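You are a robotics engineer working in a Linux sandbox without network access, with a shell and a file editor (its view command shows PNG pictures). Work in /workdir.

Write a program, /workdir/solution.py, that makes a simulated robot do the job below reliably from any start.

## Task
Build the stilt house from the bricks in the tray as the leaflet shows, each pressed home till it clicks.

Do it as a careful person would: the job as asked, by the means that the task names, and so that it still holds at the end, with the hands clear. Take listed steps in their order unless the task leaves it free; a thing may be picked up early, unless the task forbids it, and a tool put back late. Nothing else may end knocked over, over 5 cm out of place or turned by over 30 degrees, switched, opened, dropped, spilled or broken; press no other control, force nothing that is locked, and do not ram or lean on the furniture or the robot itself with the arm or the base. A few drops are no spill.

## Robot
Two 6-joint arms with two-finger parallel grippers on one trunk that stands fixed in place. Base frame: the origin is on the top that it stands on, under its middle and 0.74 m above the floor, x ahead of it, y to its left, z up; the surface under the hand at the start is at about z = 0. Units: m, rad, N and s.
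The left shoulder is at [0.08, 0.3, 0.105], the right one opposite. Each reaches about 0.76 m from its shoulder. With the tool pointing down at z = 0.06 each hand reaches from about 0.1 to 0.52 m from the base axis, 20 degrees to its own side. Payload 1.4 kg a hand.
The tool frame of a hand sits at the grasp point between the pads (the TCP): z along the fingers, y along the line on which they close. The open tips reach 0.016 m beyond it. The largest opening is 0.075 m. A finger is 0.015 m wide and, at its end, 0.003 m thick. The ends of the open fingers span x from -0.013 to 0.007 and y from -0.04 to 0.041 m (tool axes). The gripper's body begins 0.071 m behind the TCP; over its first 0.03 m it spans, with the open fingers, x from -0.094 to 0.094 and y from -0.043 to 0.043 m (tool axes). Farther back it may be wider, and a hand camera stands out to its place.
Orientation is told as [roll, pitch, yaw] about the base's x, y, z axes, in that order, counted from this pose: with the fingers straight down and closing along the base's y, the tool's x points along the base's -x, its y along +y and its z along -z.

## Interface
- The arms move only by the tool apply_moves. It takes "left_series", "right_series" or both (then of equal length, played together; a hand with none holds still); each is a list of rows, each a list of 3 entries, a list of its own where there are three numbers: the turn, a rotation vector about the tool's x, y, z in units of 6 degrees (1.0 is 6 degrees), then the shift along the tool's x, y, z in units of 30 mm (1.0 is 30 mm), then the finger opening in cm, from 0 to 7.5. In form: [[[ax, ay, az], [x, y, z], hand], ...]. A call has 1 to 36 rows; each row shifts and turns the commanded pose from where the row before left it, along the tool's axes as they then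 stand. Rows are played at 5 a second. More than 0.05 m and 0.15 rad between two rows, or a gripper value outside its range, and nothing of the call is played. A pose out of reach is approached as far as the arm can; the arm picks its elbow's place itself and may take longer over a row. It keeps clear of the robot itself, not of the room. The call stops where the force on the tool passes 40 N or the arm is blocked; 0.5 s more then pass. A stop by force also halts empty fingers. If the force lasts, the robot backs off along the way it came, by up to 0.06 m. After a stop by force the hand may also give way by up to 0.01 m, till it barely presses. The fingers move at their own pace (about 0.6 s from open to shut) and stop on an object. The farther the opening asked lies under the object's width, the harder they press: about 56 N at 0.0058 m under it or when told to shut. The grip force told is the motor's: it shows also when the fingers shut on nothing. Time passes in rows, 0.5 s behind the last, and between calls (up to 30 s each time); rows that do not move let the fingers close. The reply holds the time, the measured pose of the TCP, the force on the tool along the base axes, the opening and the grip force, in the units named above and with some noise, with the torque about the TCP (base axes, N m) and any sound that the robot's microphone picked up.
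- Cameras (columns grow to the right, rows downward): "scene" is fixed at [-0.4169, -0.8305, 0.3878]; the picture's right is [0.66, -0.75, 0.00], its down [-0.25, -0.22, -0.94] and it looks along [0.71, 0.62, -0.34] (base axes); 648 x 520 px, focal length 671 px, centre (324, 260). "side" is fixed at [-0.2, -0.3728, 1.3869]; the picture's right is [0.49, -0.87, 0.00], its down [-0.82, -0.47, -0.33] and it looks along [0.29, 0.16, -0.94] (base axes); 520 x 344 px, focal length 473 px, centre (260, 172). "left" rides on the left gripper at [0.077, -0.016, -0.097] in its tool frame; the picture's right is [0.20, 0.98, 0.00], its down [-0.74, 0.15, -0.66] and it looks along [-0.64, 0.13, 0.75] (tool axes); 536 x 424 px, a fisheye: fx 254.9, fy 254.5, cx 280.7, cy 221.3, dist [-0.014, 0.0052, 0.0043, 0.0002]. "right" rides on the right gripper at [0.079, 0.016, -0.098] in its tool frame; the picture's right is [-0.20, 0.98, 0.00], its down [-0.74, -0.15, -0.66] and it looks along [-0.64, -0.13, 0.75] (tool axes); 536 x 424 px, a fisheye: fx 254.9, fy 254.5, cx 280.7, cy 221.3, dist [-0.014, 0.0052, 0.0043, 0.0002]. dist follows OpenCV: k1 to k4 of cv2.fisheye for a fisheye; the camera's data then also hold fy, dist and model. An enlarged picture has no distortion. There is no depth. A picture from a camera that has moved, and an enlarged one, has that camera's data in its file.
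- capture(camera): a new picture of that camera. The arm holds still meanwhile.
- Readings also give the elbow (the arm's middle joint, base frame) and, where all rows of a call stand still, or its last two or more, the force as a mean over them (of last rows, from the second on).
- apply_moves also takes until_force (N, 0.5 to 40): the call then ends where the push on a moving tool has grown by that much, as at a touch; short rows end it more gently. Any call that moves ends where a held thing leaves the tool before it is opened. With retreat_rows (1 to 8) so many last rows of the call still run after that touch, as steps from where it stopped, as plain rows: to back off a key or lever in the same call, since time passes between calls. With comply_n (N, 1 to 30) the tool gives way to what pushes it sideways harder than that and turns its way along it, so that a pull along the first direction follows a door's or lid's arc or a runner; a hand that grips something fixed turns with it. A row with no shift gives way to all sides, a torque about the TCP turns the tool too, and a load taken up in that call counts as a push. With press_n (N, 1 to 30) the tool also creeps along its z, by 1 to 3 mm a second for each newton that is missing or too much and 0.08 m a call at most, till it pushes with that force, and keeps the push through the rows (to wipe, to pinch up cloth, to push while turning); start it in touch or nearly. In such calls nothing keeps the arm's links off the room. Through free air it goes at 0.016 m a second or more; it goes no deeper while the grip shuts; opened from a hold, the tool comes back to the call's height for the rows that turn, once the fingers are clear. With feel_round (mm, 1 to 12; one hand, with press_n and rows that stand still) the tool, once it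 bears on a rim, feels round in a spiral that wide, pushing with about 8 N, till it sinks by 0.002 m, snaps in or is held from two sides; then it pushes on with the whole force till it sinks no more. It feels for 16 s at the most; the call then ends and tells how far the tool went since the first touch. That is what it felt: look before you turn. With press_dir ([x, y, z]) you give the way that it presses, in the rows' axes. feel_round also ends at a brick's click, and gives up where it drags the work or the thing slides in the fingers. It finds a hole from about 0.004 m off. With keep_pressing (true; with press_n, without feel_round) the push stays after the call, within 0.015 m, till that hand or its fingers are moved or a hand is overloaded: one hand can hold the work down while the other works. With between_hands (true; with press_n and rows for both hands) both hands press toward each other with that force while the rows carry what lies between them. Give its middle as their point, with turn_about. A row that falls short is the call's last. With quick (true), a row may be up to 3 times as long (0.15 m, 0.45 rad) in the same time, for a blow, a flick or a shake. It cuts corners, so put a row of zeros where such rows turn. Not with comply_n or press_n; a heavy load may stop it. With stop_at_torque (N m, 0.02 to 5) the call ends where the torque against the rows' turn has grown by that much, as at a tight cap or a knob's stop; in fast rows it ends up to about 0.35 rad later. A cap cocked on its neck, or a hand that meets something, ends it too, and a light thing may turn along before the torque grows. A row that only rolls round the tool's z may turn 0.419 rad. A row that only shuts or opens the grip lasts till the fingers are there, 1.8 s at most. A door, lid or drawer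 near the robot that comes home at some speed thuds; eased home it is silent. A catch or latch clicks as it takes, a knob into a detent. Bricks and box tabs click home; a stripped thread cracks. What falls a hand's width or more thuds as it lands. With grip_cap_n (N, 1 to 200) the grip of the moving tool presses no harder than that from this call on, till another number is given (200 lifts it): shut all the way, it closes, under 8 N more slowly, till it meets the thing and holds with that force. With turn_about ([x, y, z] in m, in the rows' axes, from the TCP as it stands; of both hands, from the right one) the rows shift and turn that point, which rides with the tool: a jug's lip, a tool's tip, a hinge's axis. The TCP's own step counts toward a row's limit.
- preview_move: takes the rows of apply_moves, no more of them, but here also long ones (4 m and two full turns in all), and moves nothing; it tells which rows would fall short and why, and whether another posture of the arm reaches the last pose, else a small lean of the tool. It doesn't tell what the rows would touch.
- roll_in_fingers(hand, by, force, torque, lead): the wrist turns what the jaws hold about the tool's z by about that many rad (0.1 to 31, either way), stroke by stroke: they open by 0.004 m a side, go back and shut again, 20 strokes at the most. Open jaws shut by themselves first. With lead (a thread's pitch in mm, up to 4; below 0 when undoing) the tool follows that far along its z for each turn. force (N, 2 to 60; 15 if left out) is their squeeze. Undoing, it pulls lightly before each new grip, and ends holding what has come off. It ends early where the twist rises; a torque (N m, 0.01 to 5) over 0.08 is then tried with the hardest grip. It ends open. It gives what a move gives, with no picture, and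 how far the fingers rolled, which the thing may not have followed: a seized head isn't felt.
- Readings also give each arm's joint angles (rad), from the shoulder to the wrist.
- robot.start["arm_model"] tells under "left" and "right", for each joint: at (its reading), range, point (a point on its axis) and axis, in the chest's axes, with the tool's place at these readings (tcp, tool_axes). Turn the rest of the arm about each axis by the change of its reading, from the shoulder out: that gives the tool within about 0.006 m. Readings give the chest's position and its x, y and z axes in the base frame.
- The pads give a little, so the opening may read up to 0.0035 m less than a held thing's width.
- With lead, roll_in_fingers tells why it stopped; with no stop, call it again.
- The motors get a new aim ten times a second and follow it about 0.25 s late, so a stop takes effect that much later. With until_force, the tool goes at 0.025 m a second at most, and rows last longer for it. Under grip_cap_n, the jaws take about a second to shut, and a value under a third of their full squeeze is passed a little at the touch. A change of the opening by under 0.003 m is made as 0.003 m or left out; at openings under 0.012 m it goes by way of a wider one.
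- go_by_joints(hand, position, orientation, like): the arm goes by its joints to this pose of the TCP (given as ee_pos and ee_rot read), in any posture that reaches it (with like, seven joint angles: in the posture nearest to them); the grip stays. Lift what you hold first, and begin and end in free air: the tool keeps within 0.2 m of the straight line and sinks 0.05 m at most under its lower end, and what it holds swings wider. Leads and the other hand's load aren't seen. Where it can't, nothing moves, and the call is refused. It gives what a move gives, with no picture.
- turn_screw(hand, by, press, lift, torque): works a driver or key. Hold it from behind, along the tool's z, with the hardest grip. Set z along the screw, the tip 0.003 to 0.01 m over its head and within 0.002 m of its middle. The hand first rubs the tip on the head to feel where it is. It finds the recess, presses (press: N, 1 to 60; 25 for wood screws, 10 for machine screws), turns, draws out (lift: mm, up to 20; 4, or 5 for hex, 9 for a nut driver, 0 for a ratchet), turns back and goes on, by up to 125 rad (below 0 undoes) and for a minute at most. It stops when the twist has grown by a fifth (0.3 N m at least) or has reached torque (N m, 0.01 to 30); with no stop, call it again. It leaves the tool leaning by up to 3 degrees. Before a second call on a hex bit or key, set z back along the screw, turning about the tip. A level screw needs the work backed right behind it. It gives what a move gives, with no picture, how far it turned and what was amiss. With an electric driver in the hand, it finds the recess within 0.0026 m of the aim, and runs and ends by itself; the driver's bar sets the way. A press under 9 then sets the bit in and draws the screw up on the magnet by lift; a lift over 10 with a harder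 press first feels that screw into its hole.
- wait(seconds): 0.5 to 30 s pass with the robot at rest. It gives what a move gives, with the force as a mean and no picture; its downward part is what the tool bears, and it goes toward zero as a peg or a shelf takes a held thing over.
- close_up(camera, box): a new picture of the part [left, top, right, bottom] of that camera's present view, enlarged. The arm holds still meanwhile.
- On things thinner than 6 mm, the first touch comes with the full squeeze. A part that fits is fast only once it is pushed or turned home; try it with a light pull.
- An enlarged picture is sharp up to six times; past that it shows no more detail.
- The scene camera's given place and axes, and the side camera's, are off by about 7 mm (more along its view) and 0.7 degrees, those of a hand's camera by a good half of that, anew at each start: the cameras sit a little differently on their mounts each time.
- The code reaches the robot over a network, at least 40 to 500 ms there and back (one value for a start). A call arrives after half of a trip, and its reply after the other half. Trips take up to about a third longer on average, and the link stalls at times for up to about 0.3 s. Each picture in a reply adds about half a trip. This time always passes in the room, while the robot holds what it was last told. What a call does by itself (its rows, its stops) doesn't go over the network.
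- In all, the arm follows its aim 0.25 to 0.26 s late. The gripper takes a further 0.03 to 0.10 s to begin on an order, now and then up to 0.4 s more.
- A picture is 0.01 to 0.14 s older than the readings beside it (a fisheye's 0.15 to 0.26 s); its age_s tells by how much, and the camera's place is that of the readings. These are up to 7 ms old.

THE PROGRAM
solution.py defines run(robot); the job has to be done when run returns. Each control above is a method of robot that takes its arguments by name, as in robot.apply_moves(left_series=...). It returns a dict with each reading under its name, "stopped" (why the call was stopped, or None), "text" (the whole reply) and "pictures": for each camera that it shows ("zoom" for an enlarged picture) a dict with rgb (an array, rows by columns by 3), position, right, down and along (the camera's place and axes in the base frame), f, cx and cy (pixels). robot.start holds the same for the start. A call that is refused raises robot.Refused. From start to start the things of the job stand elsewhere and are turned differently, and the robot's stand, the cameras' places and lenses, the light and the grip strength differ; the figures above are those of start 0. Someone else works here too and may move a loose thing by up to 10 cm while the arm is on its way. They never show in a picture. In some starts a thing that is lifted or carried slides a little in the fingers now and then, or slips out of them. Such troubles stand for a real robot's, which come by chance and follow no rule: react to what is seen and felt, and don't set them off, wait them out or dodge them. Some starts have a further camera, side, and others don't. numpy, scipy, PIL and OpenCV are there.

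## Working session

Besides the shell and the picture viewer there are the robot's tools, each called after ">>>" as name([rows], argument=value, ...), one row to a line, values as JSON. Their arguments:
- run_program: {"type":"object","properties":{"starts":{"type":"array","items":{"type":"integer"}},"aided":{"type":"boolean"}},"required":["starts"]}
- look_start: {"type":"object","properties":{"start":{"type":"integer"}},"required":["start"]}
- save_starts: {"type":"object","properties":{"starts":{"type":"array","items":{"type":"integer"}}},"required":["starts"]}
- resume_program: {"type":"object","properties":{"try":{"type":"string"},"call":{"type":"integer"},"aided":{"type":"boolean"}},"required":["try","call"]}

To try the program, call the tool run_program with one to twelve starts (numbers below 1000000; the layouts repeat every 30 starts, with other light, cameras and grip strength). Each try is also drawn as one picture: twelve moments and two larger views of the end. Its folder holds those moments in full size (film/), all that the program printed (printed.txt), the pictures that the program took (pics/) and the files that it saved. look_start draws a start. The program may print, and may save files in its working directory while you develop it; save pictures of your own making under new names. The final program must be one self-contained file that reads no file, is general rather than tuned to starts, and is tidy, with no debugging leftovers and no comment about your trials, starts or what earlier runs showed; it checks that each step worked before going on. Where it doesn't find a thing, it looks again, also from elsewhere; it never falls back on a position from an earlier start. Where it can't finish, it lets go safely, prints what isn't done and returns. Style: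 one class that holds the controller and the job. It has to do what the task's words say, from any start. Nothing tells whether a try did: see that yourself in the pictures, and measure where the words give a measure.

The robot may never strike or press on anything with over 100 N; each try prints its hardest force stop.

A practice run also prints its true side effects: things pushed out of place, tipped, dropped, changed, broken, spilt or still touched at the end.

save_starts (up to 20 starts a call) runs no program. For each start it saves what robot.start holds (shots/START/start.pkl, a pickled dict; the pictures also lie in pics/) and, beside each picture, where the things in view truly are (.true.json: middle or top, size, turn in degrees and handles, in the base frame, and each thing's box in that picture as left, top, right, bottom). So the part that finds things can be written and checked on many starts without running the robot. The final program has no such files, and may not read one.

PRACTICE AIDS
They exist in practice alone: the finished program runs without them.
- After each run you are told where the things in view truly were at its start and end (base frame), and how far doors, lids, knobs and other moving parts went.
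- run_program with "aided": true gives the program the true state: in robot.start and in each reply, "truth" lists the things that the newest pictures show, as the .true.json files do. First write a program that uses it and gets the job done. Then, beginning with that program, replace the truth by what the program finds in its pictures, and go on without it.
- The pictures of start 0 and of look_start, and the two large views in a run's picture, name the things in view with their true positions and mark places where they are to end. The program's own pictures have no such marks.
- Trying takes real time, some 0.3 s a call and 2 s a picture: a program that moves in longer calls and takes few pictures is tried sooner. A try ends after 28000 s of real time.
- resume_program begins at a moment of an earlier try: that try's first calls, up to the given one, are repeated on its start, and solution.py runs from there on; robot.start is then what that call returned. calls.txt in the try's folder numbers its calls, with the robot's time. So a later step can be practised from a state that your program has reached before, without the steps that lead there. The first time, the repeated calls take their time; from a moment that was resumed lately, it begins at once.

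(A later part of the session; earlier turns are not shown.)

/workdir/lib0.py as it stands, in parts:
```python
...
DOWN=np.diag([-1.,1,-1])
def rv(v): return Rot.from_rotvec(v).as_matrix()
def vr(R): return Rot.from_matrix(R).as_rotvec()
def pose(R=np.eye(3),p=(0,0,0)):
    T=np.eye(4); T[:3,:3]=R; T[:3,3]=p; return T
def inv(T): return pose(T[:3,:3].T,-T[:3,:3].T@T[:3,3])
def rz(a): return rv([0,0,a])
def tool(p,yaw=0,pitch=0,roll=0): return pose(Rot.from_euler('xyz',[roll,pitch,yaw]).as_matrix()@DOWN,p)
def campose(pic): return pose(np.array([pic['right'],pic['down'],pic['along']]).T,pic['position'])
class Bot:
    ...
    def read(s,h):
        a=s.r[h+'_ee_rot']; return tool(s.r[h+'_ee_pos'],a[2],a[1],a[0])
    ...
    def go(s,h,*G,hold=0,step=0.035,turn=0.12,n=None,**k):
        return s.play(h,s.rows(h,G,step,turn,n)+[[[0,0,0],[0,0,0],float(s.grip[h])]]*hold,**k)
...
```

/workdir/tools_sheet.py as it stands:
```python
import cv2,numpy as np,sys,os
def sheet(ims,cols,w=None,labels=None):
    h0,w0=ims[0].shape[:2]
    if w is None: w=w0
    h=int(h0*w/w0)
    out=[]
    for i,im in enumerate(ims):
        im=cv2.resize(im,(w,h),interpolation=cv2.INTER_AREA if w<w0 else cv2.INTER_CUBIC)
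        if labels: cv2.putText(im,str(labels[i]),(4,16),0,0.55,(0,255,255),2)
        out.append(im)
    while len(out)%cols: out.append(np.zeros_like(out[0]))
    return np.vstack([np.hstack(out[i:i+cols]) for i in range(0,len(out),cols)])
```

```bash
cd /workdir
cat > vis.py <<'E'
import numpy as np, cv2
from types import SimpleNamespace as NS
from lib0 import rv,vr,pose,inv,rz,campose
PITCH=0.016; BRICK=0.0192; PLATE=0.0064
DIM=dict(sh=0.0044,sr=0.0047,hr=0.003,gap=0.0001,lip=0.0064,fs=0.005,fb=0.006,ft=0.006)
def make_shape(nx,ny,h,slope=False,window=False,D=DIM):
    a,b=nx*PITCH/2-D['gap'],ny*PITCH/2-D['gap']
    prof=[(-a,0),(a,0),(a,D['lip']),(PITCH-nx*PITCH/2,h),(-a,h)] if slope else [(-a,0),(a,0),(a,h),(-a,h)]
    segs=[];planes=[(0,1,0,b),(0,-1,0,b)]
    for (x0,z0),(x1,z1) in zip(prof,prof[1:]+prof[:1]):
        segs+=[((x0,y,z0),(x1,y,z1)) for y in(-b,b)]+[((x0,-b,z0),(x0,b,z0))]
        n=np.array([z1-z0,0,x0-x1]); n/=np.linalg.norm(n); planes.append((*n,n[0]*x0+n[2]*z0))
    tags=['body']*len(segs)
    if window:
        q=[(-a+D['fs'],D['fb']),(a-D['fs'],D['fb']),(a-D['fs'],h-D['ft']),(-a+D['fs'],h-D['ft'])]
        segs+=[((x0,y,z0),(x1,y,z1)) for y in(-b,b) for (x0,z0),(x1,z1) in zip(q,q[1:]+q[:1])]; tags+=['win']*8
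    studs=np.array([((i-(nx-1)/2)*PITCH,(j-(ny-1)/2)*PITCH) for i in range(1 if slope else nx) for j in range(ny)])
    P=[];T=[];K=[]
    for (p,q),tg in zip(segs,tags):
        p,q=np.array(p),np.array(q); L=np.linalg.norm(q-p); n=max(2,int(L/0.0015))
        t=(np.arange(n)+.5)/n; P.append(p+t[:,None]*(q-p)); T.append(np.tile((q-p)/L,(n,1))); K+=[tg]*n
    for r,z,n,tg in((D['sr'],h+D['sh'],16,'out'),(D['hr'],h+D['sh'],12,'in'),(D['sr'],h,12,'foot')):
        t=np.arange(n)*2*np.pi/n
        for s in studs:
            P.append(np.c_[s[0]+r*np.cos(t),s[1]+r*np.sin(t),np.full(n,z)]); T.append(np.c_[-np.sin(t),np.cos(t),0*t]); K+=[tg]*n
    return NS(P=np.vstack(P),T=np.vstack(T),K=np.array(K),planes=np.array(planes),studs=studs,h=h,a=a,b=b,D=D)
SPEC=dict(green=(8,8,PLATE),brown=(2,2,BRICK),blue=(2,2,BRICK),beige=(6,3,PLATE),black=(4,2,PLATE),white=(4,1,2*BRICK,False,True),yellow=(4,1,2*BRICK,False,True),red=(3,4,BRICK,True),grey=(2,2,BRICK,True))
def shapes(D=DIM): return {k:make_shape(*v,D=D) for k,v in SPEC.items()}
def xf(T,P): return P@T[:3,:3].T+T[:3,3]
def hits_hull(planes,X,shrink=5e-5):
    """X points & eye in hull frame: X=(points,eye)"""
    P,e=X
    fe=planes[:,:3]@e-planes[:,3]+shrink; fp=P@planes[:,:3].T-planes[:,3]+shrink
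    with np.errstate(divide='ignore',invalid='ignore'): t=fe/(fe-fp)
    lo=np.where((fe>0)&(fp<0),t,0).max(1); hi=np.where((fe<0)&(fp>0),t,1).min(1)
    return (lo<hi)&~((fe>=0)&(fp>=0)).any(1)
def hidden(S,T,P):
    """P camera-frame points hidden by shape S at pose T (camera frame)"""
    Ti=inv(T); Q=xf(Ti,P); e=Ti[:3,3]
    out=hits_hull(S.planes,(Q,e))
    if len(S.studs):
        d=Q-e
        with np.errstate(divide='ignore',invalid='ignore'):
            t0=(S.h-e[2])/d[:,2]; t1=(S.h+S.D['sh']-5e-5-e[2])/d[:,2]
        lo=np.clip(np.minimum(t0,t1),0,1); hi=np.clip(np.maximum(t0,t1),0,1)
        A=e[:2]+lo[:,None]*d[:,:2]; B=(hi-lo)[:,None]*d[:,:2]
        i=np.flatnonzero((hi>lo)&~out&(np.abs(A)<[S.a+.01,S.b+.01]).all(1))
        if len(i):
            W=S.studs[None]-A[i,None]; Bi=B[i,None]
            s=np.clip((W*Bi).sum(2)/((Bi**2).sum(2)+1e-14),0,1)
            out[i]=(((W-s[...,None]*Bi)**2).sum(2)<(S.D['sr']-5e-5)**2).any(1)
    return out
def proj(pic,P): return np.c_[pic['cx']+pic['f']*P[:,0]/P[:,2],pic['cy']+pic['f']*P[:,1]/P[:,2]]-0.5
def truth_pose(t): return pose(rz(np.radians(t['yaw'])),[t['centre'][0],t['centre'][1],t['foot_top_z'][0]])
def feat(pic):
    if 'F' not in pic:
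        im=cv2.GaussianBlur(pic['rgb'].astype(np.float32),(0,0),0.9)
        pic['F']=np.log(im+20)
    return pic['F']
def normals(pic,P,D):
    u=proj(pic,P); t=proj(pic,P+D*1e-4)-u; L=np.linalg.norm(t,axis=1)+1e-12; t/=L[:,None]
    return u,np.c_[-t[:,1],t[:,0]],L/(1e-4*pic['f']/P[:,2])
def search(pic,u,n,L):
    F=feat(pic); s=np.arange(-L-2,L+3,dtype=np.float32); t=np.c_[n[:,1],-n[:,0]]
    prof=0
    for o in(-1.5,0,1.5):
        c=u+o*t
        prof=prof+cv2.remap(F,(c[:,:1]+s*n[:,:1]).astype(np.float32),(c[:,1:]+s*n[:,1:]).astype(np.float32),cv2.INTER_LINEAR,borderMode=cv2.BORDER_REPLICATE)/3
    g=np.linalg.norm(prof[:,2:]-prof[:,:-2],axis=2)
    m=g[:,1:-1]; pk=(m>=g[:,:-2])&(m>g[:,2:]); ss=s[2:-2]
    sc=np.where(pk,m/(m+0.15)*np.exp(-.5*(ss/(0.6*L))**2),0)
    j=sc.argmax(1); i=np.arange(len(u)); a,b,c=g[i,j],g[i,j+1],g[i,j+2]
    off=ss[j]+0.5*(a-c)/np.minimum(a-2*b+c,-1e-6)*(sc[i,j]>0)
    return off,np.where(sc[i,j]>0,b,0)
def vis_points(pic,items,T,others=()):
    """items: [(shape, local pose)], T: group pose in the camera"""
    P=np.vstack([xf(M,S.P) for S,M in items]); D=np.vstack([S.T@M[:3,:3].T for S,M in items]); K=np.concatenate([S.K for S,M in items])
    Pc=xf(T,P); u=proj(pic,Pc); H,W=pic['rgb'].shape[:2]
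    ok=np.flatnonzero((Pc[:,2]>.02)&(u[:,0]>4)&(u[:,1]>4)&(u[:,0]<W-5)&(u[:,1]<H-5))
    for S,M in [(S,T@M) for S,M in items]+list(others):
        ok=ok[~hidden(S,M,Pc[ok])]
    return P[ok],D[ok],K[ok]
def refine(pic,items,T,others=(),steps=(12,8,5,3,3,2),prior=None):
    T0=T.copy()
    for L in steps:
        P,D,K=vis_points(pic,items,T,others)
        if len(P)<20: return T,None
        Pc=xf(T,P); u,n,fs=normals(pic,Pc,D@T[:3,:3].T)
        off,g=search(pic,u,n,L); tgt=((u*n).sum(1)+off); w0=g/(g+0.15)*(g>0.03)*(fs>.25)
        for it in range(4):
            Pc=xf(T,P); r=tgt-(proj(pic,Pc)*n).sum(1)
            w=w0/(1+(r/(0.3*L))**2)
            a=pic['f']/Pc[:,2:]*np.c_[n,-(n*Pc[:,:2]).sum(1)/Pc[:,2]]@T[:3,:3]
            J=np.c_[np.cross(P,a),a]
            A=(J*w[:,None]).T@J; b=(J*w[:,None]).T@r
            pr=np.array([1/.05]*3+[1/.005]*3)**2*10 if prior is None else prior
            E=inv(T)@T0; e=np.r_[vr(E[:3,:3]),E[:3,3]]
            x=np.linalg.solve(A+np.diag(pr),b+pr*e)
            T=T@pose(rv(x[:3]),x[3:])
    return T,NS(P=P,D=D,K=K,r=r,w=w0,g=g,u=u,n=n,A=A,q=float(np.mean((np.abs(r)<1.2)&(g>.04))))
def draw(pic,items,T,others=(),im=None,z=2,col=(0,255,255),gam=0.6):
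    if im is None: im=cv2.resize((255*(pic['rgb'][...,::-1]/255.)**gam).astype('uint8'),None,fx=z,fy=z,interpolation=cv2.INTER_CUBIC)
    P,D,K=vis_points(pic,items,T,others)
    for u in (proj(pic,xf(T,P))+.5)*z-.5: cv2.circle(im,(int(round(u[0]*8)),int(round(u[1]*8))),6,col,-1,cv2.LINE_AA,3)
    return im
def coarse(pic,items,T,others=(),R=60,yaws=(0,),scales=(1,),ds=2):
    """2-D shift search by oriented edge response"""
    F=cv2.resize(feat(pic),None,fx=1/ds,fy=1/ds,interpolation=cv2.INTER_AREA)
    gx=cv2.Sobel(F,-1,1,0)/4; gy=cv2.Sobel(F,-1,0,1)/4
    ang=np.arange(8)*np.pi/8; r=R//ds
    M=[np.linalg.norm(gx*np.cos(a)+gy*np.sin(a),axis=2) for a in ang]
    tot=np.sqrt((gx**2+gy**2).sum(2))
    M=[cv2.GaussianBlur(m**3/(tot**2+1e-6)/(tot+0.15),(0,0),1.0) for m in M]
    M=np.array([np.pad(m-cv2.GaussianBlur(m,(0,0),6)*.7,r) for m in M])
    best=(-1,T)
    for y in yaws:
      for s in scales:
        Ty=T@pose(rz(y)); Ty[:3,3]*=s
        P,D,K=vis_points(pic,items,Ty,others)
        if len(P)<20: continue
        k=max(1,len(P)//500); P,D=P[::k],D[::k]
        Pc=xf(Ty,P); u,n,fs=normals(pic,Pc,D@Ty[:3,:3].T)
        b=np.round(np.arctan2(n[:,1],n[:,0])/(np.pi/8)).astype(int)%8; ui=np.round((u+.5)/ds-.5).astype(int)
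        acc=0
        for bb,(x,yy) in zip(b,ui): acc=acc+M[bb,yy:yy+2*r+1,x:x+2*r+1]
        acc=acc/len(b); j=np.unravel_index(acc.argmax(),acc.shape)
        if acc[j]>best[0]:
            c=Pc.mean(0); d0=c/np.linalg.norm(c); c1=c+np.r_[(np.array(j[::-1])-r)*ds*c[2]/pic['f'],0]; d1=c1/np.linalg.norm(c1)
            best=(acc[j],pose(rv(np.cross(d0,d1)))@Ty)
    return best
E
cat > t1.py <<'E'
from vis import *; import pickle,time
from tools_sheet import sheet
np.set_printoptions(precision=2,suppress=True,linewidth=200)
d=pickle.load(open('runs/006_start9/data.pkl','rb')); SH=shapes()
ims=[]
for s in d['shots']:
    if s['tag'][0]!='plate': continue
    pic=s['pic']; t=[t for t in s['truth'] if 'green' in t['name']]
    if not t: continue
    T0=inv(campose(pic))@truth_pose(t[0]); it=[(SH['green'],np.eye(4))]
    t0=time.time()
    sc,T=coarse(pic,it,T0,R=70,yaws=np.radians([-4,-2,0,2,4]),scales=(.94,.97,1,1.03,1.06))
    t1=time.time()
    T,f=refine(pic,it,T,steps=(8,6,4,3,3,2))
    if f is None: continue
    E=truth_pose(t[0])@inv(T)@inv(campose(pic))
    print('%.2f %.2f'%(t1-t0,time.time()-t1),sc,f.q,np.degrees(vr(E[:3,:3])),(xf(E,pic['position'][None])[0]-pic['position'])*1000,pic['f']/T[2,3]/1000,[round(float(np.median(f.r[f.K==k])),2) for k in('out','in','foot')])
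    ims.append(draw(pic,it,T))
cv2.imwrite('v/a.png',sheet(ims[:6],3,660))
E
python3 t1.py
```

```text
0.29 0.06 0.25220049098538755 0.7714621716973736 [ 1.02  5.16 -2.78] [13.48 -1.38  7.13] 1.3081128313017527 [0.02, -0.24, -0.56]
0.21 0.03 0.29967312511454874 0.4868204283360791 [-0.09 -4.76 -0.85] [-4.53  1.54  3.43] 2.8896808589309053 [-0.15, -0.15, -0.54]
0.27 0.06 0.3407155140313058 0.654132539091586 [ 1.29  4.25 -1.67] [7.35 0.91 4.98] 1.8841021004681893 [-0.04, -0.01, -0.84]
0.25 0.06 0.27963185265074336 0.8239543726235742 [ 1.69  3.13 -1.03] [ 5.03 -1.29  3.31] 2.1417252187883022 [0.03, -0.62, -0.36]
0.20 0.03 0.2880559913898226 0.38345864661654133 [ 3.07 -1.76 -2.82] [-0.48 -7.79 -2.16] 6.029788984102821 [-0.45, -0.27, -0.76]
0.26 0.09 0.2839098686600366 0.7444831591173054 [ 0.59  2.69 -0.99] [1.3  0.67 7.37] 1.3374618306754515 [0.06, -0.07, -0.9]
0.26 0.07 0.2742366300524372 0.8337853545137544 [ 2.1   2.89 -1.03] [ 6.76 -1.17  1.3 ] 2.2553551277414066 [-0.01, -0.62, -0.39]
0.26 0.07 0.2958014118810548 0.7768878718535469 [ 0.8   2.62 -1.78] [17.54  2.72  6.56] 1.8573015913273354 [-0.1, -0.5, -0.41]
0.26 0.06 0.3276178799093684 0.5283727921833897 [ 2.8   0.36 -0.88] [-3.89 -0.47 13.31] 2.223869170452002 [-0.48, 0.24, -0.74]
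0.25 0.06 0.3235246503064612 0.8600695786625435 [ 1.5   2.64 -1.48] [ 7.8  -1.62  5.05] 2.541496856019735 [-0.1, -0.49, -0.58]
0.26 0.06 0.31758176413514844 0.8941717791411042 [ 1.65  2.91 -2.17] [ 8.63 -3.16  6.04] 2.435593050909589 [-0.09, -0.53, -0.61]
0.28 0.06 0.3467490988868473 0.9234558544903373 [ 1.82  2.86 -1.6 ] [ 5.47 -2.9   3.91] 2.343267214875056 [0.04, -0.58, -0.53]
0.19 0.03 0.2695684270271089 0.4018264840182648 [ 0.53 -3.07 -1.75] [-0.78 -0.47  2.91] 4.429793423493974 [-0.38, -0.45, -0.91]
0.22 0.04 0.27351918925588437 0.41714836223506746 [-0.48 -2.77  0.77] [-0.89  2.39  1.32] 4.617297744928565 [-0.36, -0.41, -1.03]
0.21 0.05 0.27610738944736035 0.5052562417871223 [ 2.43 -4.5  -0.02] [-3.05 -2.48 -0.18] 2.905192350884558 [-0.37, -0.23, -0.27]
0.23 0.05 0.25283092507473065 0.906610703043022 [ 0.71  3.04 -1.02] [ 0.72 -3.07  5.  ] 2.7194591852292525 [-0.29, -0.37, -0.3]
0.26 0.06 0.34964861635155087 0.6479087452471483 [ 3.77  1.15 -1.16] [ 5.26 -5.93  9.88] 2.137768600736119 [-0.2, -0.22, -0.31]
0.24 0.04 0.3253990297645594 0.5437100213219617 [ 1.38 -2.89 -1.94] [-2.95 -2.17  3.73] 2.5252234617936544 [-0.49, 0.05, -0.34]
0.20 0.04 0.2415843400192615 0.41612200435729846 [ 2.22  4.14 -2.25] [ 0.91 -8.35  0.54] 3.193132213714838 [-0.6, -0.6, -1.48]
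0.24 0.06 0.2644818555645664 0.5241525423728813 [ 1.71 -3.33 -1.24] [-2.15  1.71  6.22] 1.8644847823055501 [-0.44, 0.05, -0.39]
0.30 0.06 0.2891389187836664 0.5161030595813204 [ 0.14  0.39 -0.07] [7.03 5.09 6.37] 2.265213206279034 [-0.14, -0.24, -0.59]
0.25 0.06 0.3028225243927398 0.8164288468954879 [ 2.05  2.59 -1.09] [ 6.77 -0.12  4.24] 2.0188339112507476 [-0.03, -0.57, -0.34]
0.24 0.06 0.3004762019202437 0.6263837638376384 [ 1.18 -1.96 -2.12] [-2.11  0.76  6.06] 1.8369575249802397 [-0.2, -0.05, -0.4]
0.27 0.06 0.2928064263952933 0.6979705531237564 [ 1.89  2.47 -0.42] [-2.18 -2.44  8.75] 1.4781415127907958 [-0.06, 0.11, -0.35]
```

View /workdir/v/a.png

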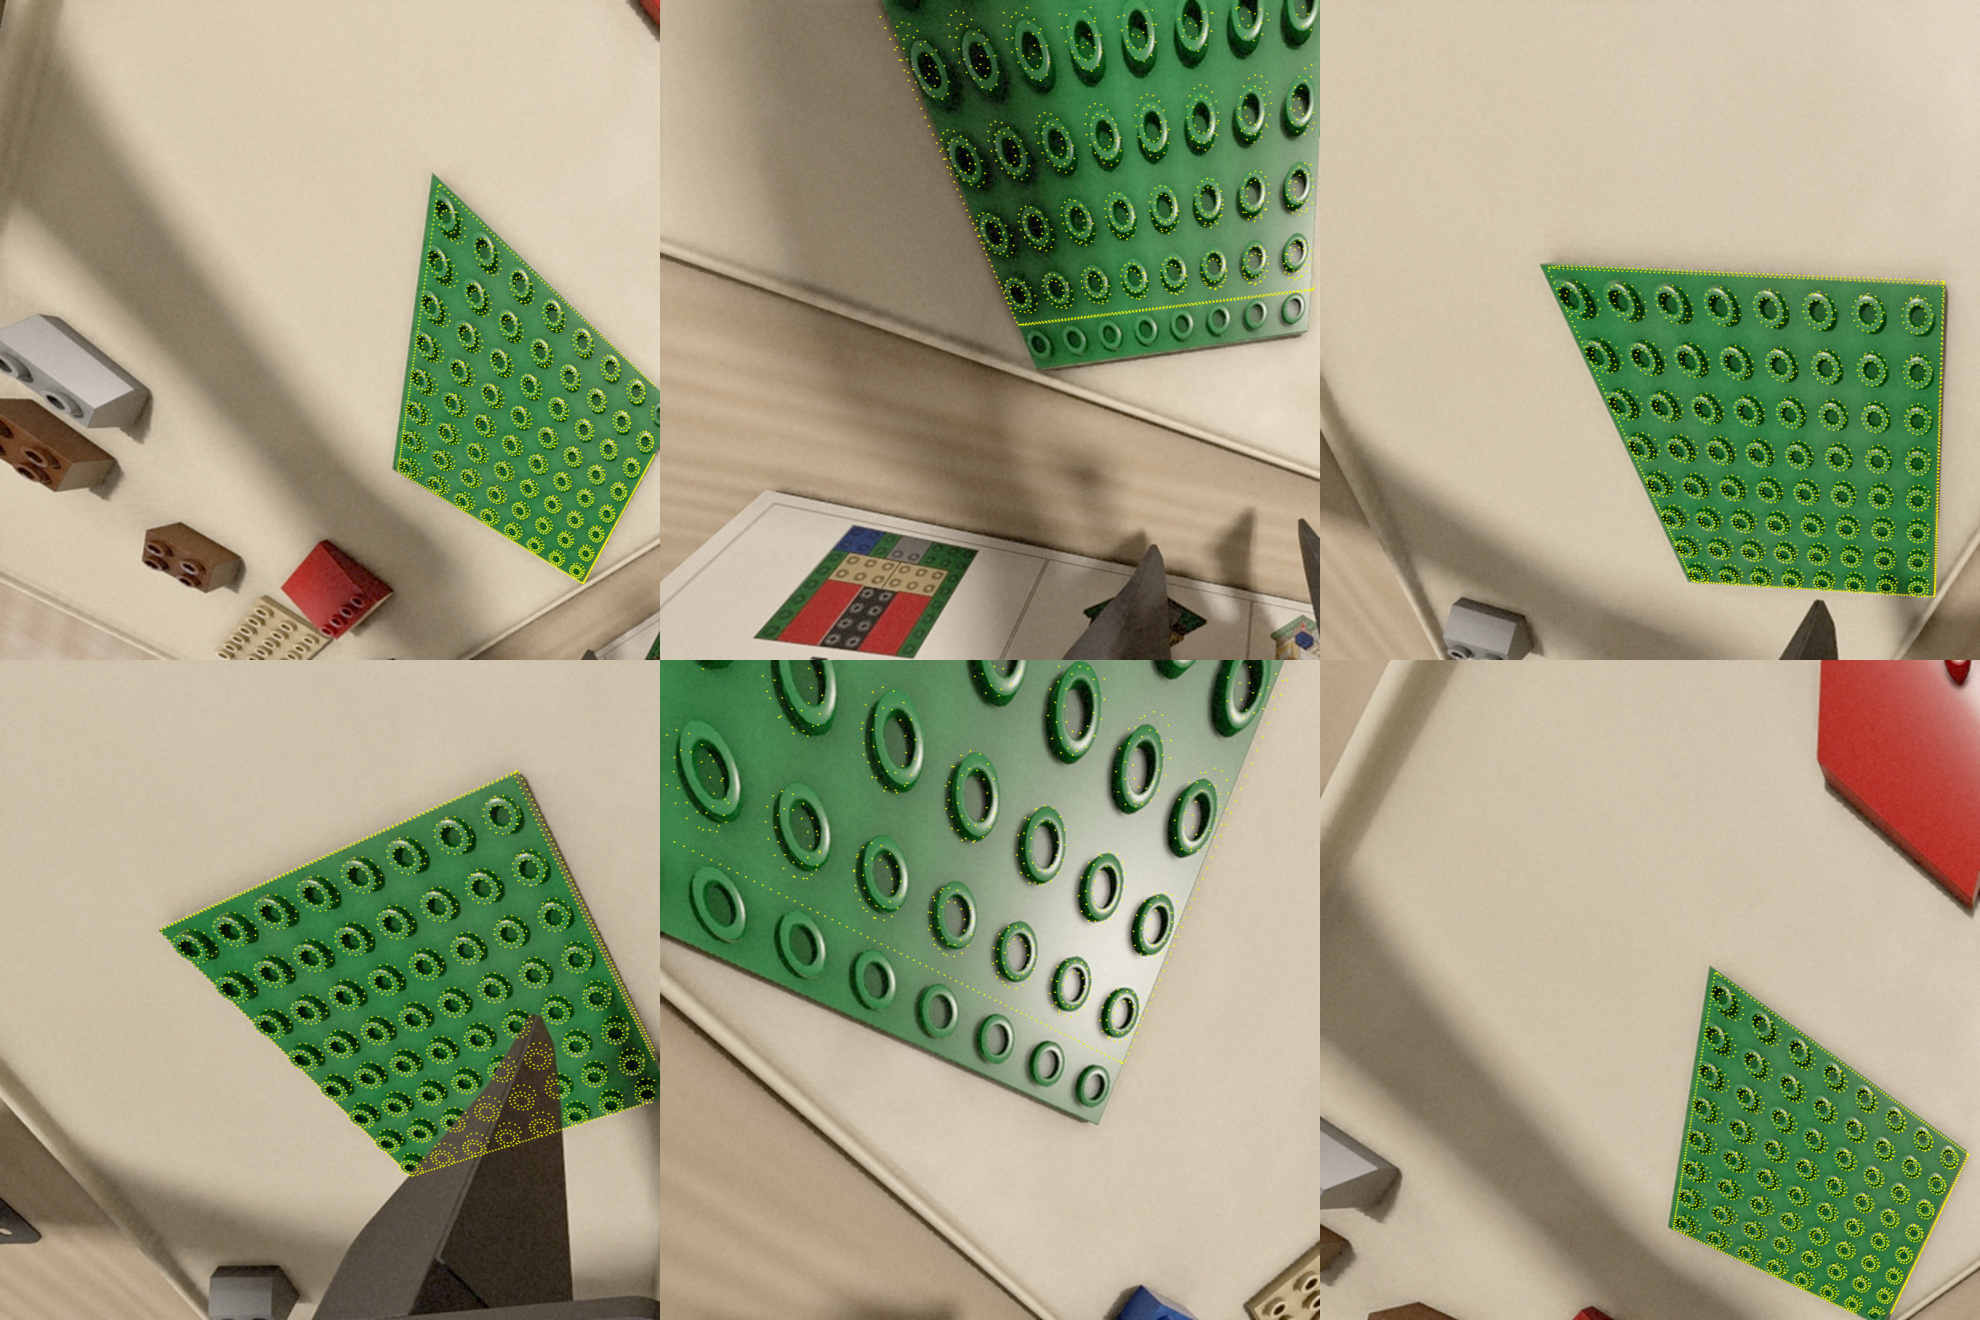

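```bash
cd /workdir; cat > t2.py <<'E'
from vis import *; import pickle,time
np.set_printoptions(precision=2,suppress=True,linewidth=200)
d=pickle.load(open('runs/006_start9/data.pkl','rb')); SH=shapes()
res=[]
for s in d['shots']:
    if s['tag'][0]!='plate': continue
    pic=s['pic']; t=[t for t in s['truth'] if 'green' in t['name']][0]
    C=campose(pic); E=pose(rv(np.radians([1.7,2.9,-1.4])),[0,0,0]); C2=C.copy(); C2[:3,:3]=E[:3,:3]@C[:3,:3]; C2[:3,3]+=[.006,-.002,.004]
    T0=inv(C2)@truth_pose(t); it=[(SH['green'],np.eye(4))]
    sc,T=coarse(pic,it,T0,R=24,yaws=np.radians([-1.5,0,1.5]),scales=(.97,.985,1,1.015,1.03))
    best=None
    for dz in(-.004,-.002,0,.002,.004):
        T1,f=refine(pic,it,T@pose(p=(0,0,dz)),steps=(5,4,3,3,2))
        q=f.q+np.mean((np.abs(f.r)<1.2)[f.K=='body'])
        if best is None or q>best[0]: best=(q,T1,f)
    q,T,f=best
    E=truth_pose(t)@inv(T)@inv(campose(pic))
    print('%.2f %.2f'%(f.q,q-f.q),np.degrees(vr(E[:3,:3])),(xf(E,pic['position'][None])[0]-pic['position'])*1000,'%.1f'%(pic['f']/T[2,3]/1000),[round(float(np.median(f.r[f.K==k])),2) for k in('out','in','foot')])
    res.append((s,T,f.q))
pickle.dump(res,open('v/platefits.pkl','wb'))
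# mean radial profiles at stud top
for name,vals in dict(sh=[.0034,.0038,.0042,.0046,.005],sr=[.0044,.0046,.0047,.0048,.005],hr=[.0026,.0028,.003,.0032,.0034],gap=[0,.0001,.0002,.0004]).items():
    for v in vals:
        S=make_shape(8,8,PLATE,D=dict(DIM,**{name:v})); qs=[]
        for s,T,q in res[::2]:
            T1,f=refine(s['pic'],[(S,np.eye(4))],T,steps=(3,2,2))
            qs.append([np.mean((np.exp(-.5*(f.r/.6)**2)*f.w)[f.K==k]) for k in('body','out','in','foot')])
        print(name,v,np.mean(qs,0)*100,np.mean(qs)*100)
E
python3 t2.py; python3 -c "
import pickle,cv2,numpy as np
r=pickle.load(open('v/platefits.pkl','rb'))
from vis import *
S=shapes()['green']
a=draw(r[4][0]['pic'],[(S,np.eye(4))],r[4][1],z=4)[600:1400,600:1500]
b=draw(r[12][0]['pic'],[(S,np.eye(4))],r[12][1],z=4)[600:1400,600:1500]
cv2.imwrite('v/a.png',np.hstack([a,b]))"
```

```text
0.92 0.98 [ 1.    3.03 -2.16] [ 4.33 -1.32  5.76] 1.3 [-0.08, -0.57, -0.38]
0.58 0.71 [-1.02  2.92 -1.43] [ 3.83 -1.2   4.6 ] 2.4 [-0.17, -0.08, -0.24]
0.87 0.62 [ 1.62  3.06 -1.05] [ 3.15 -0.08  5.22] 1.9 [-0.01, -0.57, -0.33]
0.82 0.83 [ 1.7   3.15 -1.03] [ 5.07 -1.33  3.29] 2.1 [0.03, -0.61, -0.34]
0.46 0.67 [ 1.41  0.86 -2.83] [ 8.19 -5.04  3.39] 5.5 [-0.46, -0.23, -0.58]
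0.73 0.89 [ 1.28  3.9  -1.51] [ 7.24 -3.05  7.19] 1.3 [0.08, 0.09, -0.88]
0.83 0.96 [ 2.13  2.88 -1.04] [ 6.75 -1.27  1.33] 2.3 [-0.01, -0.61, -0.36]
0.92 0.89 [ 0.72  2.8  -1.8 ] [ 3.51 -3.23  6.43] 1.8 [-0.07, -0.44, -0.47]
0.92 0.98 [ 2.03  2.81 -1.04] [ 4.39 -0.7   3.08] 2.3 [0.02, -0.57, -0.54]
0.86 0.96 [ 1.49  2.65 -1.49] [ 7.85 -1.62  4.99] 2.5 [-0.1, -0.5, -0.58]
0.89 0.97 [ 1.65  2.92 -2.18] [ 8.67 -3.19  6.01] 2.4 [-0.08, -0.53, -0.61]
0.92 0.97 [ 1.82  2.87 -1.6 ] [ 5.51 -2.91  3.86] 2.3 [0.03, -0.58, -0.53]
0.51 0.63 [-1.16  3.04 -2.  ] [ 3.43 -2.09  6.04] 3.6 [-0.25, -0.31, -0.48]
0.50 0.64 [ 4.1   5.26 -1.21] [ 1.87 -2.64  4.51] 3.8 [-0.21, -0.36, -0.62]
0.63 0.65 [ 0.27  1.21 -0.4 ] [9.39 2.24 3.89] 2.7 [-0.22, -0.27, -0.49]
0.75 0.98 [ 0.66  3.23 -0.87] [ 1.16 -2.95  5.06] 2.7 [-0.12, -0.23, -0.48]
0.82 0.74 [ 1.87  2.21 -1.18] [8.52 0.06 5.22] 2.2 [-0.12, -0.48, -0.3]
0.85 0.71 [ 0.64  2.34 -1.5 ] [12.72 -0.17  4.96] 2.4 [-0.16, -0.31, -0.33]
0.43 0.52 [ 1.02  2.24 -1.98] [ 8.92  1.38 -0.52] 3.9 [-0.88, -0.37, -1.4]
0.90 0.99 [ 0.75  2.53 -1.09] [ 2.29 -1.98  6.23] 1.7 [-0.2, -0.41, -0.43]
0.76 0.74 [ 0.61  2.96 -1.12] [ 2.37 -2.77  6.54] 2.1 [-0.12, -0.47, -0.6]
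0.83 0.87 [ 2.02  2.67 -1.14] [ 6.98 -0.18  3.94] 2.0 [-0.02, -0.58, -0.4]
0.56 0.65 [ 0.24  0.29 -1.42] [5.65 3.09 4.84] 1.8 [-0.38, 0.09, -0.65]
0.91 0.98 [ 1.13  3.22 -0.84] [ 1.48 -0.87  5.99] 1.5 [-0.1, -0.47, -0.16]
sh 0.0034 [33.05 42.64 42.35 34.65] 38.17319508226114
sh 0.0038 [35.35 44.3  44.06 36.46] 40.04444765183772
sh 0.0042 [41.75 45.34 45.32 34.44] 41.71260489253147
sh 0.0046 [44.31 46.03 45.97 31.  ] 41.82660440424053
sh 0.005 [42.08 45.89 46.25 26.98] 40.30023105374291
sr 0.0044 [44.93 37.75 45.47 36.  ] 41.03906006039522
sr 0.0046 [43.31 47.36 46.66 35.34] 43.165176996866315
sr 0.0047 [43.64 45.62 45.58 32.71] 41.88554623084231
sr 0.0048 [44.05 41.14 44.43 29.64] 39.814194166446434
sr 0.005 [43.92 31.43 42.   25.67] 35.752812919257366
hr 0.0026 [41.39 45.86 48.21 33.46] 42.23067796880464
hr 0.0028 [40.85 46.71 58.11 33.6 ] 44.81782738638274
hr 0.003 [43.64 45.62 45.58 32.71] 41.88554623084231
hr 0.0032 [45.45 44.05 28.27 31.93] 37.4256338839786
hr 0.0034 [45.93 43.08 18.48 31.31] 34.69935953352025
gap 0 [39.67 45.04 45.27 32.33] 40.57576099359721
gap 0.0001 [43.64 45.62 45.58 32.71] 41.88554623084231
gap 0.0002 [45.85 46.31 45.87 33.16] 42.798901278890945
gap 0.0004 [46.65 46.83 45.83 33.75] 43.26632693256243
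```

View /workdir/v/a.png

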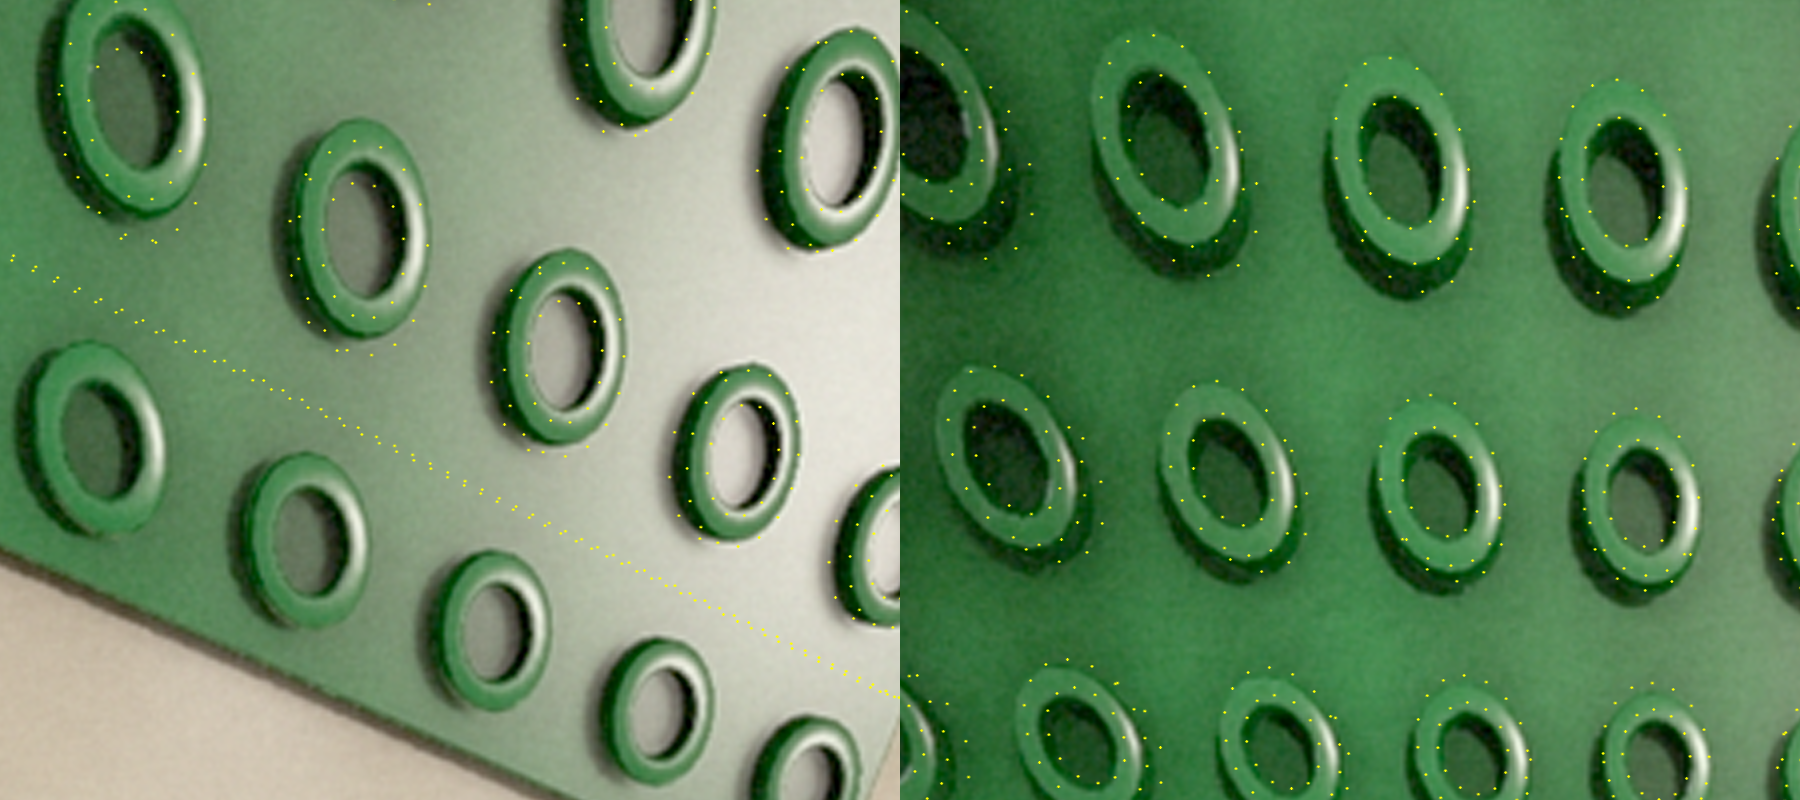

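```bash
cd /workdir; cat > kin.py <<'E'
from lib0 import *
def rx(a): c,s=np.cos(a),np.sin(a); return np.array([[1,0,0],[0,c,-s],[0,s,c]])
def ry(a): c,s=np.cos(a),np.sin(a); return np.array([[c,0,s],[0,1,0],[-s,0,c]])
def rz(a): c,s=np.cos(a),np.sin(a); return np.array([[c,-s,0],[s,c,0],[0,0,1]])
SG={'right':1,'left':-1}
LIM=np.array([[-2.58309,3.01942],[-1.53589,2.05949],[0.03491,3.05433],[-1.53589,1.53589],[0.03491,3.10669],[-2.05949,2.05949]])
L1=0.264; FORE=np.array([-0.06,0,0.245]); L3=0.074; TOOL=np.array([0.044,0,0.1663])
def fk(h,q):
    s=SG[h]; A=rz(s*q[0]); p=np.array([0.02,0,0.105])+ry(q[1])@[0,0,L1]+ry(q[1]+q[2])@FORE+ry(q[1]+q[2]+q[3])@[0,0,L3]
    R=A@ry(q[1]+q[2]+q[3]-np.pi)@rx(-s*(q[4]-np.pi/2))@rz(-s*q[5])@DOWN
    return pose(R,np.array([0.06,-0.3*s,0])+A@p+R@TOOL)
def ik(h,T):
    s=SG[h]; W=T[:3,3]-T[:3,:3]@TOOL-[0.06,-0.3*s,0]; psi=np.arctan2(W[1],W[0])
    M=rz(-psi)@T[:3,:3]@DOWN
    b=np.arcsin(np.clip(-M[1,2],-1,1)); a=np.arctan2(M[0,2],M[2,2]); c=np.arctan2(M[1,0],M[1,1])
    r=np.hypot(W[0],W[1])-0.02+L3*np.sin(a); z=W[2]-0.105+L3*np.cos(a)
    L2=np.linalg.norm(FORE); k=(r*r+z*z-L1*L1-L2*L2)/(2*L1*L2)
    if abs(k)>1: return None
    e=np.arccos(k); q1=np.arctan2(r,z)-np.arctan2(L2*np.sin(e),L1+L2*k); q2=e-np.arctan2(FORE[0],FORE[2])
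    return np.array([s*psi,q1,q2,a+np.pi-q1-q2,np.pi/2-s*b,-s*c])
def margin(q): return -1 if q is None else min((q-LIM[:,0]).min(),(LIM[:,1]-q).min())
def q_of(r,h): return np.delete(r[h+'_joint angles'],2)
def read_of(r,h):
    a=r[h+'_ee_rot']; return tool(r[h+'_ee_pos'],a[2],a[1],a[0])
if __name__=='__main__':
    np.set_printoptions(precision=4,suppress=True,linewidth=200)
    d=pickle.load(open('runs/006_start9/data.pkl','rb'))
    for h,c,r in d['log'][::5]+[('left',0,d['log'][0][2])]:
        T=read_of(r,h); q=q_of(r,h); F=fk(h,q)
        print((F[:3,3]-T[:3,3])*1000,vr(F[:3,:3]@T[:3,:3].T),ik(h,T)-q)
E
python3 kin.py
cat > solution.py <<'E'
import sys; sys.path.insert(0,'/workdir')
from kin import *
import time
np.set_printoptions(precision=1,suppress=True,linewidth=200,floatmode='fixed',sign=' ')
def run(robot):
    b=Bot(robot); h='right'
    def rep(tag,G=None):
        T=b.read(h); G=b.cmd[h] if G is None else G
        print('%-8s t%5.1f'%(tag,b.r['clock']),(T[:3,3]-G[:3,3])*1000,vr(T[:3,:3]@G[:3,:3].T)*1000,'dq',(ik(h,T)-ik(h,G))*1000,np.array(b.r[h+'_ft_force']))
    def jpath(q1,n=None):
        q0=ik(h,b.cmd[h]); n=n or int(np.ceil(np.abs(q1-q0).max()/0.06))+2
        return [fk(h,q0+(q1-q0)*(1-np.cos(np.pi*i/n))/2) for i in range(1,n+1)]
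    G=tool([0.3,-0.3,0.12]); t=time.time()
    r=robot.go_by_joints(hand=h,position=[0.3,-0.3,0.12],orientation=[0,0,0]); b.r.update(r); b.cmd[h]=G; rep('gbj'); print(time.time()-t,r['text'][-400:])
    r=robot.go_by_joints(hand=h,position=[0.3,-0.3,0.12],orientation=[0,0,0]); b.r.update(r); rep('gbj')
    r=robot.wait(seconds=3); b.r.update(r); rep('wait')
    rng=np.random.default_rng(0)
    for i in range(12):
        G=tool([rng.uniform(.25,.33),rng.uniform(-.35,-.15),rng.uniform(.08,.12)],rng.uniform(-.6,.9)); q=ik(h,G)
        b.go(h,*jpath(q),n=1); rep('move')
        if i%4==0:
            for k in range(3): b.go(h,G,n=1); rep(' hold')
        if i%4==1:
            amp=np.array([12,12,12,25,25,25])*1e-3
            b.go(h,*[fk(h,q+amp*a) for a in(1,-.9,.8,-.7,.6,-.5,.4,-.3,.2,-.1,0)],n=1); rep(' dith1')
        if i%4==2:
            amp=np.array([12,12,12,25,25,25])*1e-3
            b.go(h,*[fk(h,q+amp*a) for a in(1,1,-.8,-.8,.65,.65,-.5,-.5,.35,.35,-.2,-.2,0)],n=1); rep(' dith2')
        if i%4==3:
            for k in range(5):
                qc=ik(h,b.cmd[h])+(q-ik(h,b.read(h)))
                b.go(h,fk(h,qc),n=1); rep(' fb',G)
E
```

```text
[0.1658 0.0392 0.2081] [-0.0007 -0.0003 -0.001 ] [-0.0005 -0.0001  0.001  -0.0002 -0.0004 -0.0015]
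[-0.1662 -0.0288 -0.066 ] [ 0.0001 -0.0007 -0.001 ] [ 0.0008  0.0008 -0.001   0.0007  0.0005 -0.0002]
[-0.1846 -0.4312 -0.431 ] [-0.0007  0.0012 -0.0002] [ 0.0006 -0.001   0.      0.0002 -0.0012  0.0004]
[ 0.0039 -0.4381  0.4777] [-0.0006 -0.0006 -0.    ] [ 0.0007 -0.0006  0.003  -0.0016 -0.      0.0007]
[-0.2173 -0.3141 -0.2077] [-0.0003  0.0009 -0.0011] [ 0.0011 -0.0003 -0.0006  0.0001 -0.0006  0.0001]
[ 0.1072  0.0151 -0.4123] [ 0.0002 -0.0003  0.0017] [-0.     -0.0003 -0.0012  0.0021  0.0002  0.0017]
[-0.0035 -0.1666 -0.3262] [-0.0005  0.0013 -0.0018] [ 0.0004 -0.0009  0.     -0.0003 -0.0003 -0.0014]
[-0.2922 -0.0427  0.0668] [-0.0007  0.0011  0.0011] [-0.0004 -0.0001  0.0001 -0.0014 -0.0005  0.0007]
[-0.3064  0.1574  0.0786] [ 0.0002  0.0015 -0.0016] [-0.0002 -0.0003  0.0006 -0.0014  0.0007 -0.0018]
[-0.1987 -0.2256 -0.1185] [-0.0012  0.0003 -0.0022] [ 0.0003  0.0012 -0.0024  0.0012 -0.0009 -0.0021]
[-0.2373 -0.1596  0.2726] [ 0.0004  0.0006 -0.002 ] [-0.0008  0.0003  0.0005 -0.0014 -0.0004  0.0012]
```

>>> run_program(starts=[0])

```text
start 0: the program ran to its end; ended at 76 s after 45 calls; force stops 0; side effects: none; picture: runs/007_start0/film.png
truly, at the start (base frame, m): green base plate middle [0.324, -0.205, 0.009], turned 77.0 degrees; brown two-by-two brick middle [0.226, -0.62, 0.012], turned 90.0 degrees; brown two-by-two brick middle [0.189, -0.429, 0.016], turned -92.0 degrees; brown two-by-two brick middle [0.252, -0.016, 0.016], turned 84.0 degrees; brown two-by-two brick middle [0.252, -0.554, 0.016], turned -5.0 degrees; beige three-by-six building plate middle [0.317, -0.492, 0.009], turned 92.0 degrees; beige three-by-six building plate middle [0.353, 0.087, 0.009], turned 78.0 degrees; white one-by-four window frame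 middle [0.203, 0.049, 0.025], turned 159.0 degrees; white one-by-four window frame middle [0.205, -0.365, 0.025], turned -104.0 degrees; yellow one-by-four window frame middle [0.259, 0.198, 0.021], turned -50.0 degrees; yellow one-by-four window frame middle [0.387, -0.014, 0.025], turned 72.0 degrees; red three-by-four sloped brick middle [0.318, -0.387, 0.016], turned -177.0 degrees; red three-by-four sloped brick middle [0.318, -0.038, 0.016], turned 3.0 degrees; black two-by-four building plate middle [0.081, -0.537, 0.005], turned -162.0 degrees; grey two-by-two sloped brick middle [0.377, -0.525, 0.016], turned 14.0 degrees; blue two-by-two brick middle [0.233, 0.12, 0.016], turned 104.0 degrees
truly, at the end (base frame, m): green base plate middle [0.324, -0.205, 0.009], turned 77.0 degrees; brown two-by-two brick middle [0.226, -0.62, 0.012], turned 90.0 degrees; brown two-by-two brick middle [0.189, -0.429, 0.016], turned -92.0 degrees; brown two-by-two brick middle [0.252, -0.016, 0.016], turned 84.0 degrees; brown two-by-two brick middle [0.252, -0.554, 0.016], turned -5.0 degrees; beige three-by-six building plate middle [0.317, -0.492, 0.009], turned 92.0 degrees; beige three-by-six building plate middle [0.353, 0.087, 0.009], turned 78.0 degrees; white one-by-four window frame middle [0.203, 0.049, 0.025], turned 159.0 degrees; white one-by-four window frame middle [0.205, -0.365, 0.025], turned -104.0 degrees; yellow one-by-four window frame middle [0.259, 0.198, 0.021], turned -50.0 degrees; yellow one-by-four window frame middle [0.387, -0.014, 0.025], turned 72.0 degrees; red three-by-four sloped brick middle [0.318, -0.387, 0.016], turned -177.0 degrees; red three-by-four sloped brick middle [0.318, -0.038, 0.016], turned 3.0 degrees; black two-by-four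 building plate middle [0.081, -0.537, 0.005], turned -162.0 degrees; grey two-by-two sloped brick middle [0.377, -0.525, 0.016], turned 14.0 degrees; blue two-by-two brick middle [0.233, 0.12, 0.016], turned 104.0 degrees
    t 39.5 [ 4.6  2.6 -0.6] [ -0.1  -5.4 -11.8] dq [ 9.8 13.5 -9.9 -9.0 -0.0 21.6] [ 2.8  1.1  0.1]
 dith1   t 42.3 [ 1.5  0.9 -0.5] [ 0.4  4.5  1.2] dq [ 4.3 10.1 -5.8  0.2 -0.3  3.1] [ 3.1  0.5  0.6]
move     t 44.3 [-3.0 -0.6 -1.7] [  5.3  -4.6 -19.3] dq [ -4.9 -14.7  20.3 -11.1  -4.2  14.4] [-2.5 -1.0 -1.9]
 dith2   t 47.5 [-2.3  0.2 -1.6] [-0.6  7.0 -0.3] dq [ 1.8 -1.8  9.0 -0.2 -1.0  2.1] [-1.1  0.2 -0.2]
move     t 51.7 [-5.6 -3.0 -0.2] [-1.9 10.0  9.6] dq [ -3.8 -13.7  17.8   6.0  -0.8 -13.4] [-4.1 -1.7 -1.2]
 fb      t 52.4 [ 0.1 -0.5 -0.3] [ 2.0  2.0 -4.4] dq [-3.6  0.9  0.7 -0.2 -2.5  0.8] [-3.0 -2.2 -0.4]
 fb      t 53.2 [ 0.3  0.6 -0.0] [ 2.0 -0.0 -0.4] dq [ 0.6  1.0 -1.0 -0.6 -1.9  1.0] [-3.4 -1.9 -2.1]
 fb      t 54.0 [ 0.3  0.8  0.1] [ 2.0 -0.0 -0.4] dq [ 1.3  1.2 -1.6 -0.2 -1.9  1.6] [-2.9 -0.7 -0.9]
 fb      t 54.8 [ 0.3  0.7  0.2] [ 2.0 -0.0 -0.4] dq [ 0.9  1.1 -1.8  0.2 -1.9  1.3] [-1.7 -1.1 -0.7]
 fb      t 55.6 [ 0.5  0.3  0.2] [ 2.0 -0.0 -2.4] dq [-0.8  1.3 -2.1  0.2 -1.9  1.6] [-2.1 -0.3 -1.0]
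move     t 57.3 [ 1.0 -1.1 -0.4] [-2.4 12.4 12.7] dq [ -4.5  14.9 -10.6   8.2  -1.8 -17.2] [ 2.6 -0.2  1.4]
 hold    t 58.1 [ 1.6 -0.4 -1.2] [-0.5 11.2  5.6] dq [ -4.7  16.1  -8.7   3.3  -3.2 -10.4] [ 4.0  1.2  1.4]
 hold    t 58.9 [ 1.6 -0.4 -1.2] [-0.5 11.2  5.6] dq [ -4.7  16.1  -8.7   3.3  -3.2 -10.4] [ 3.6  0.7  0.6]
 hold    t 59.7 [ 1.5 -0.4 -1.2] [-0.5 11.2  5.6] dq [ -4.6  15.8  -8.4   3.3  -3.2 -10.2] [ 3.4  0.7  0.5]
move     t 61.5 [-1.2 -1.5 -1.5] [ 6.7 -4.4  4.3] dq [ -4.8 -12.0  18.4 -13.2  -4.3  -9.1] [-3.2 -1.8 -1.6]
 dith1   t 64.2 [-2.6 -2.2 -0.8] [ 0.2  3.0  0.3] dq [-3.9 -9.7 14.3 -1.9 -1.4 -4.2] [-3.5 -1.3 -2.5]
move     t 66.6 [ 1.2  1.3 -2.0] [-7.6 14.8 -6.8] dq [ 7.6 19.2 -9.6  5.6  6.9 14.4] [ 2.6  0.7  1.2]
 dith2   t 69.8 [-0.1 -0.7 -2.1] [-1.2  8.2  0.1] dq [-1.8  7.8  1.6 -1.2  1.0 -1.9] [ 0.2  0.7  1.1]
move     t 72.4 [-5.4 -4.2  0.1] [  0.5  10.8   2.2] dq [ -6.4 -16.7  19.9   6.1  -5.5  -8.7] [-3.5 -3.7 -1.5]
 fb      t 73.2 [-0.6  1.0 -0.4] [ 3.8  1.3  7.2] dq [ 2.9 -0.4  1.9 -2.2 -4.0 -4.3] [-2.8 -1.8 -1.7]
 fb      t 74.0 [ 0.2  0.7  0.1] [ 1.0 -2.8 -1.8] dq [ 1.9 -1.0  0.1 -2.1  0.5  3.7] [-3.4 -1.8 -1.6]
 fb      t 74.7 [ 1.1  0.8  0.1] [-1.2 -2.5 -2.8] dq [ 1.6  3.4 -4.6 -0.4  2.3  4.4] [-4.0 -2.7 -1.8]
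 fb      t 75.5 [ 1.3  0.8  0.1] [-0.6 -4.4 -2.8] dq [ 1.5  2.2 -3.6 -2.2  2.6  4.3] [-1.3 -1.5 -1.5]
 fb      t 76.3 [ 1.6  0.4  0.3] [ 1.3 -3.8 -4.8] dq [-1.5  2.0 -4.2 -1.7  0.7  3.3] [-0.6 -0.5  0.9]
```

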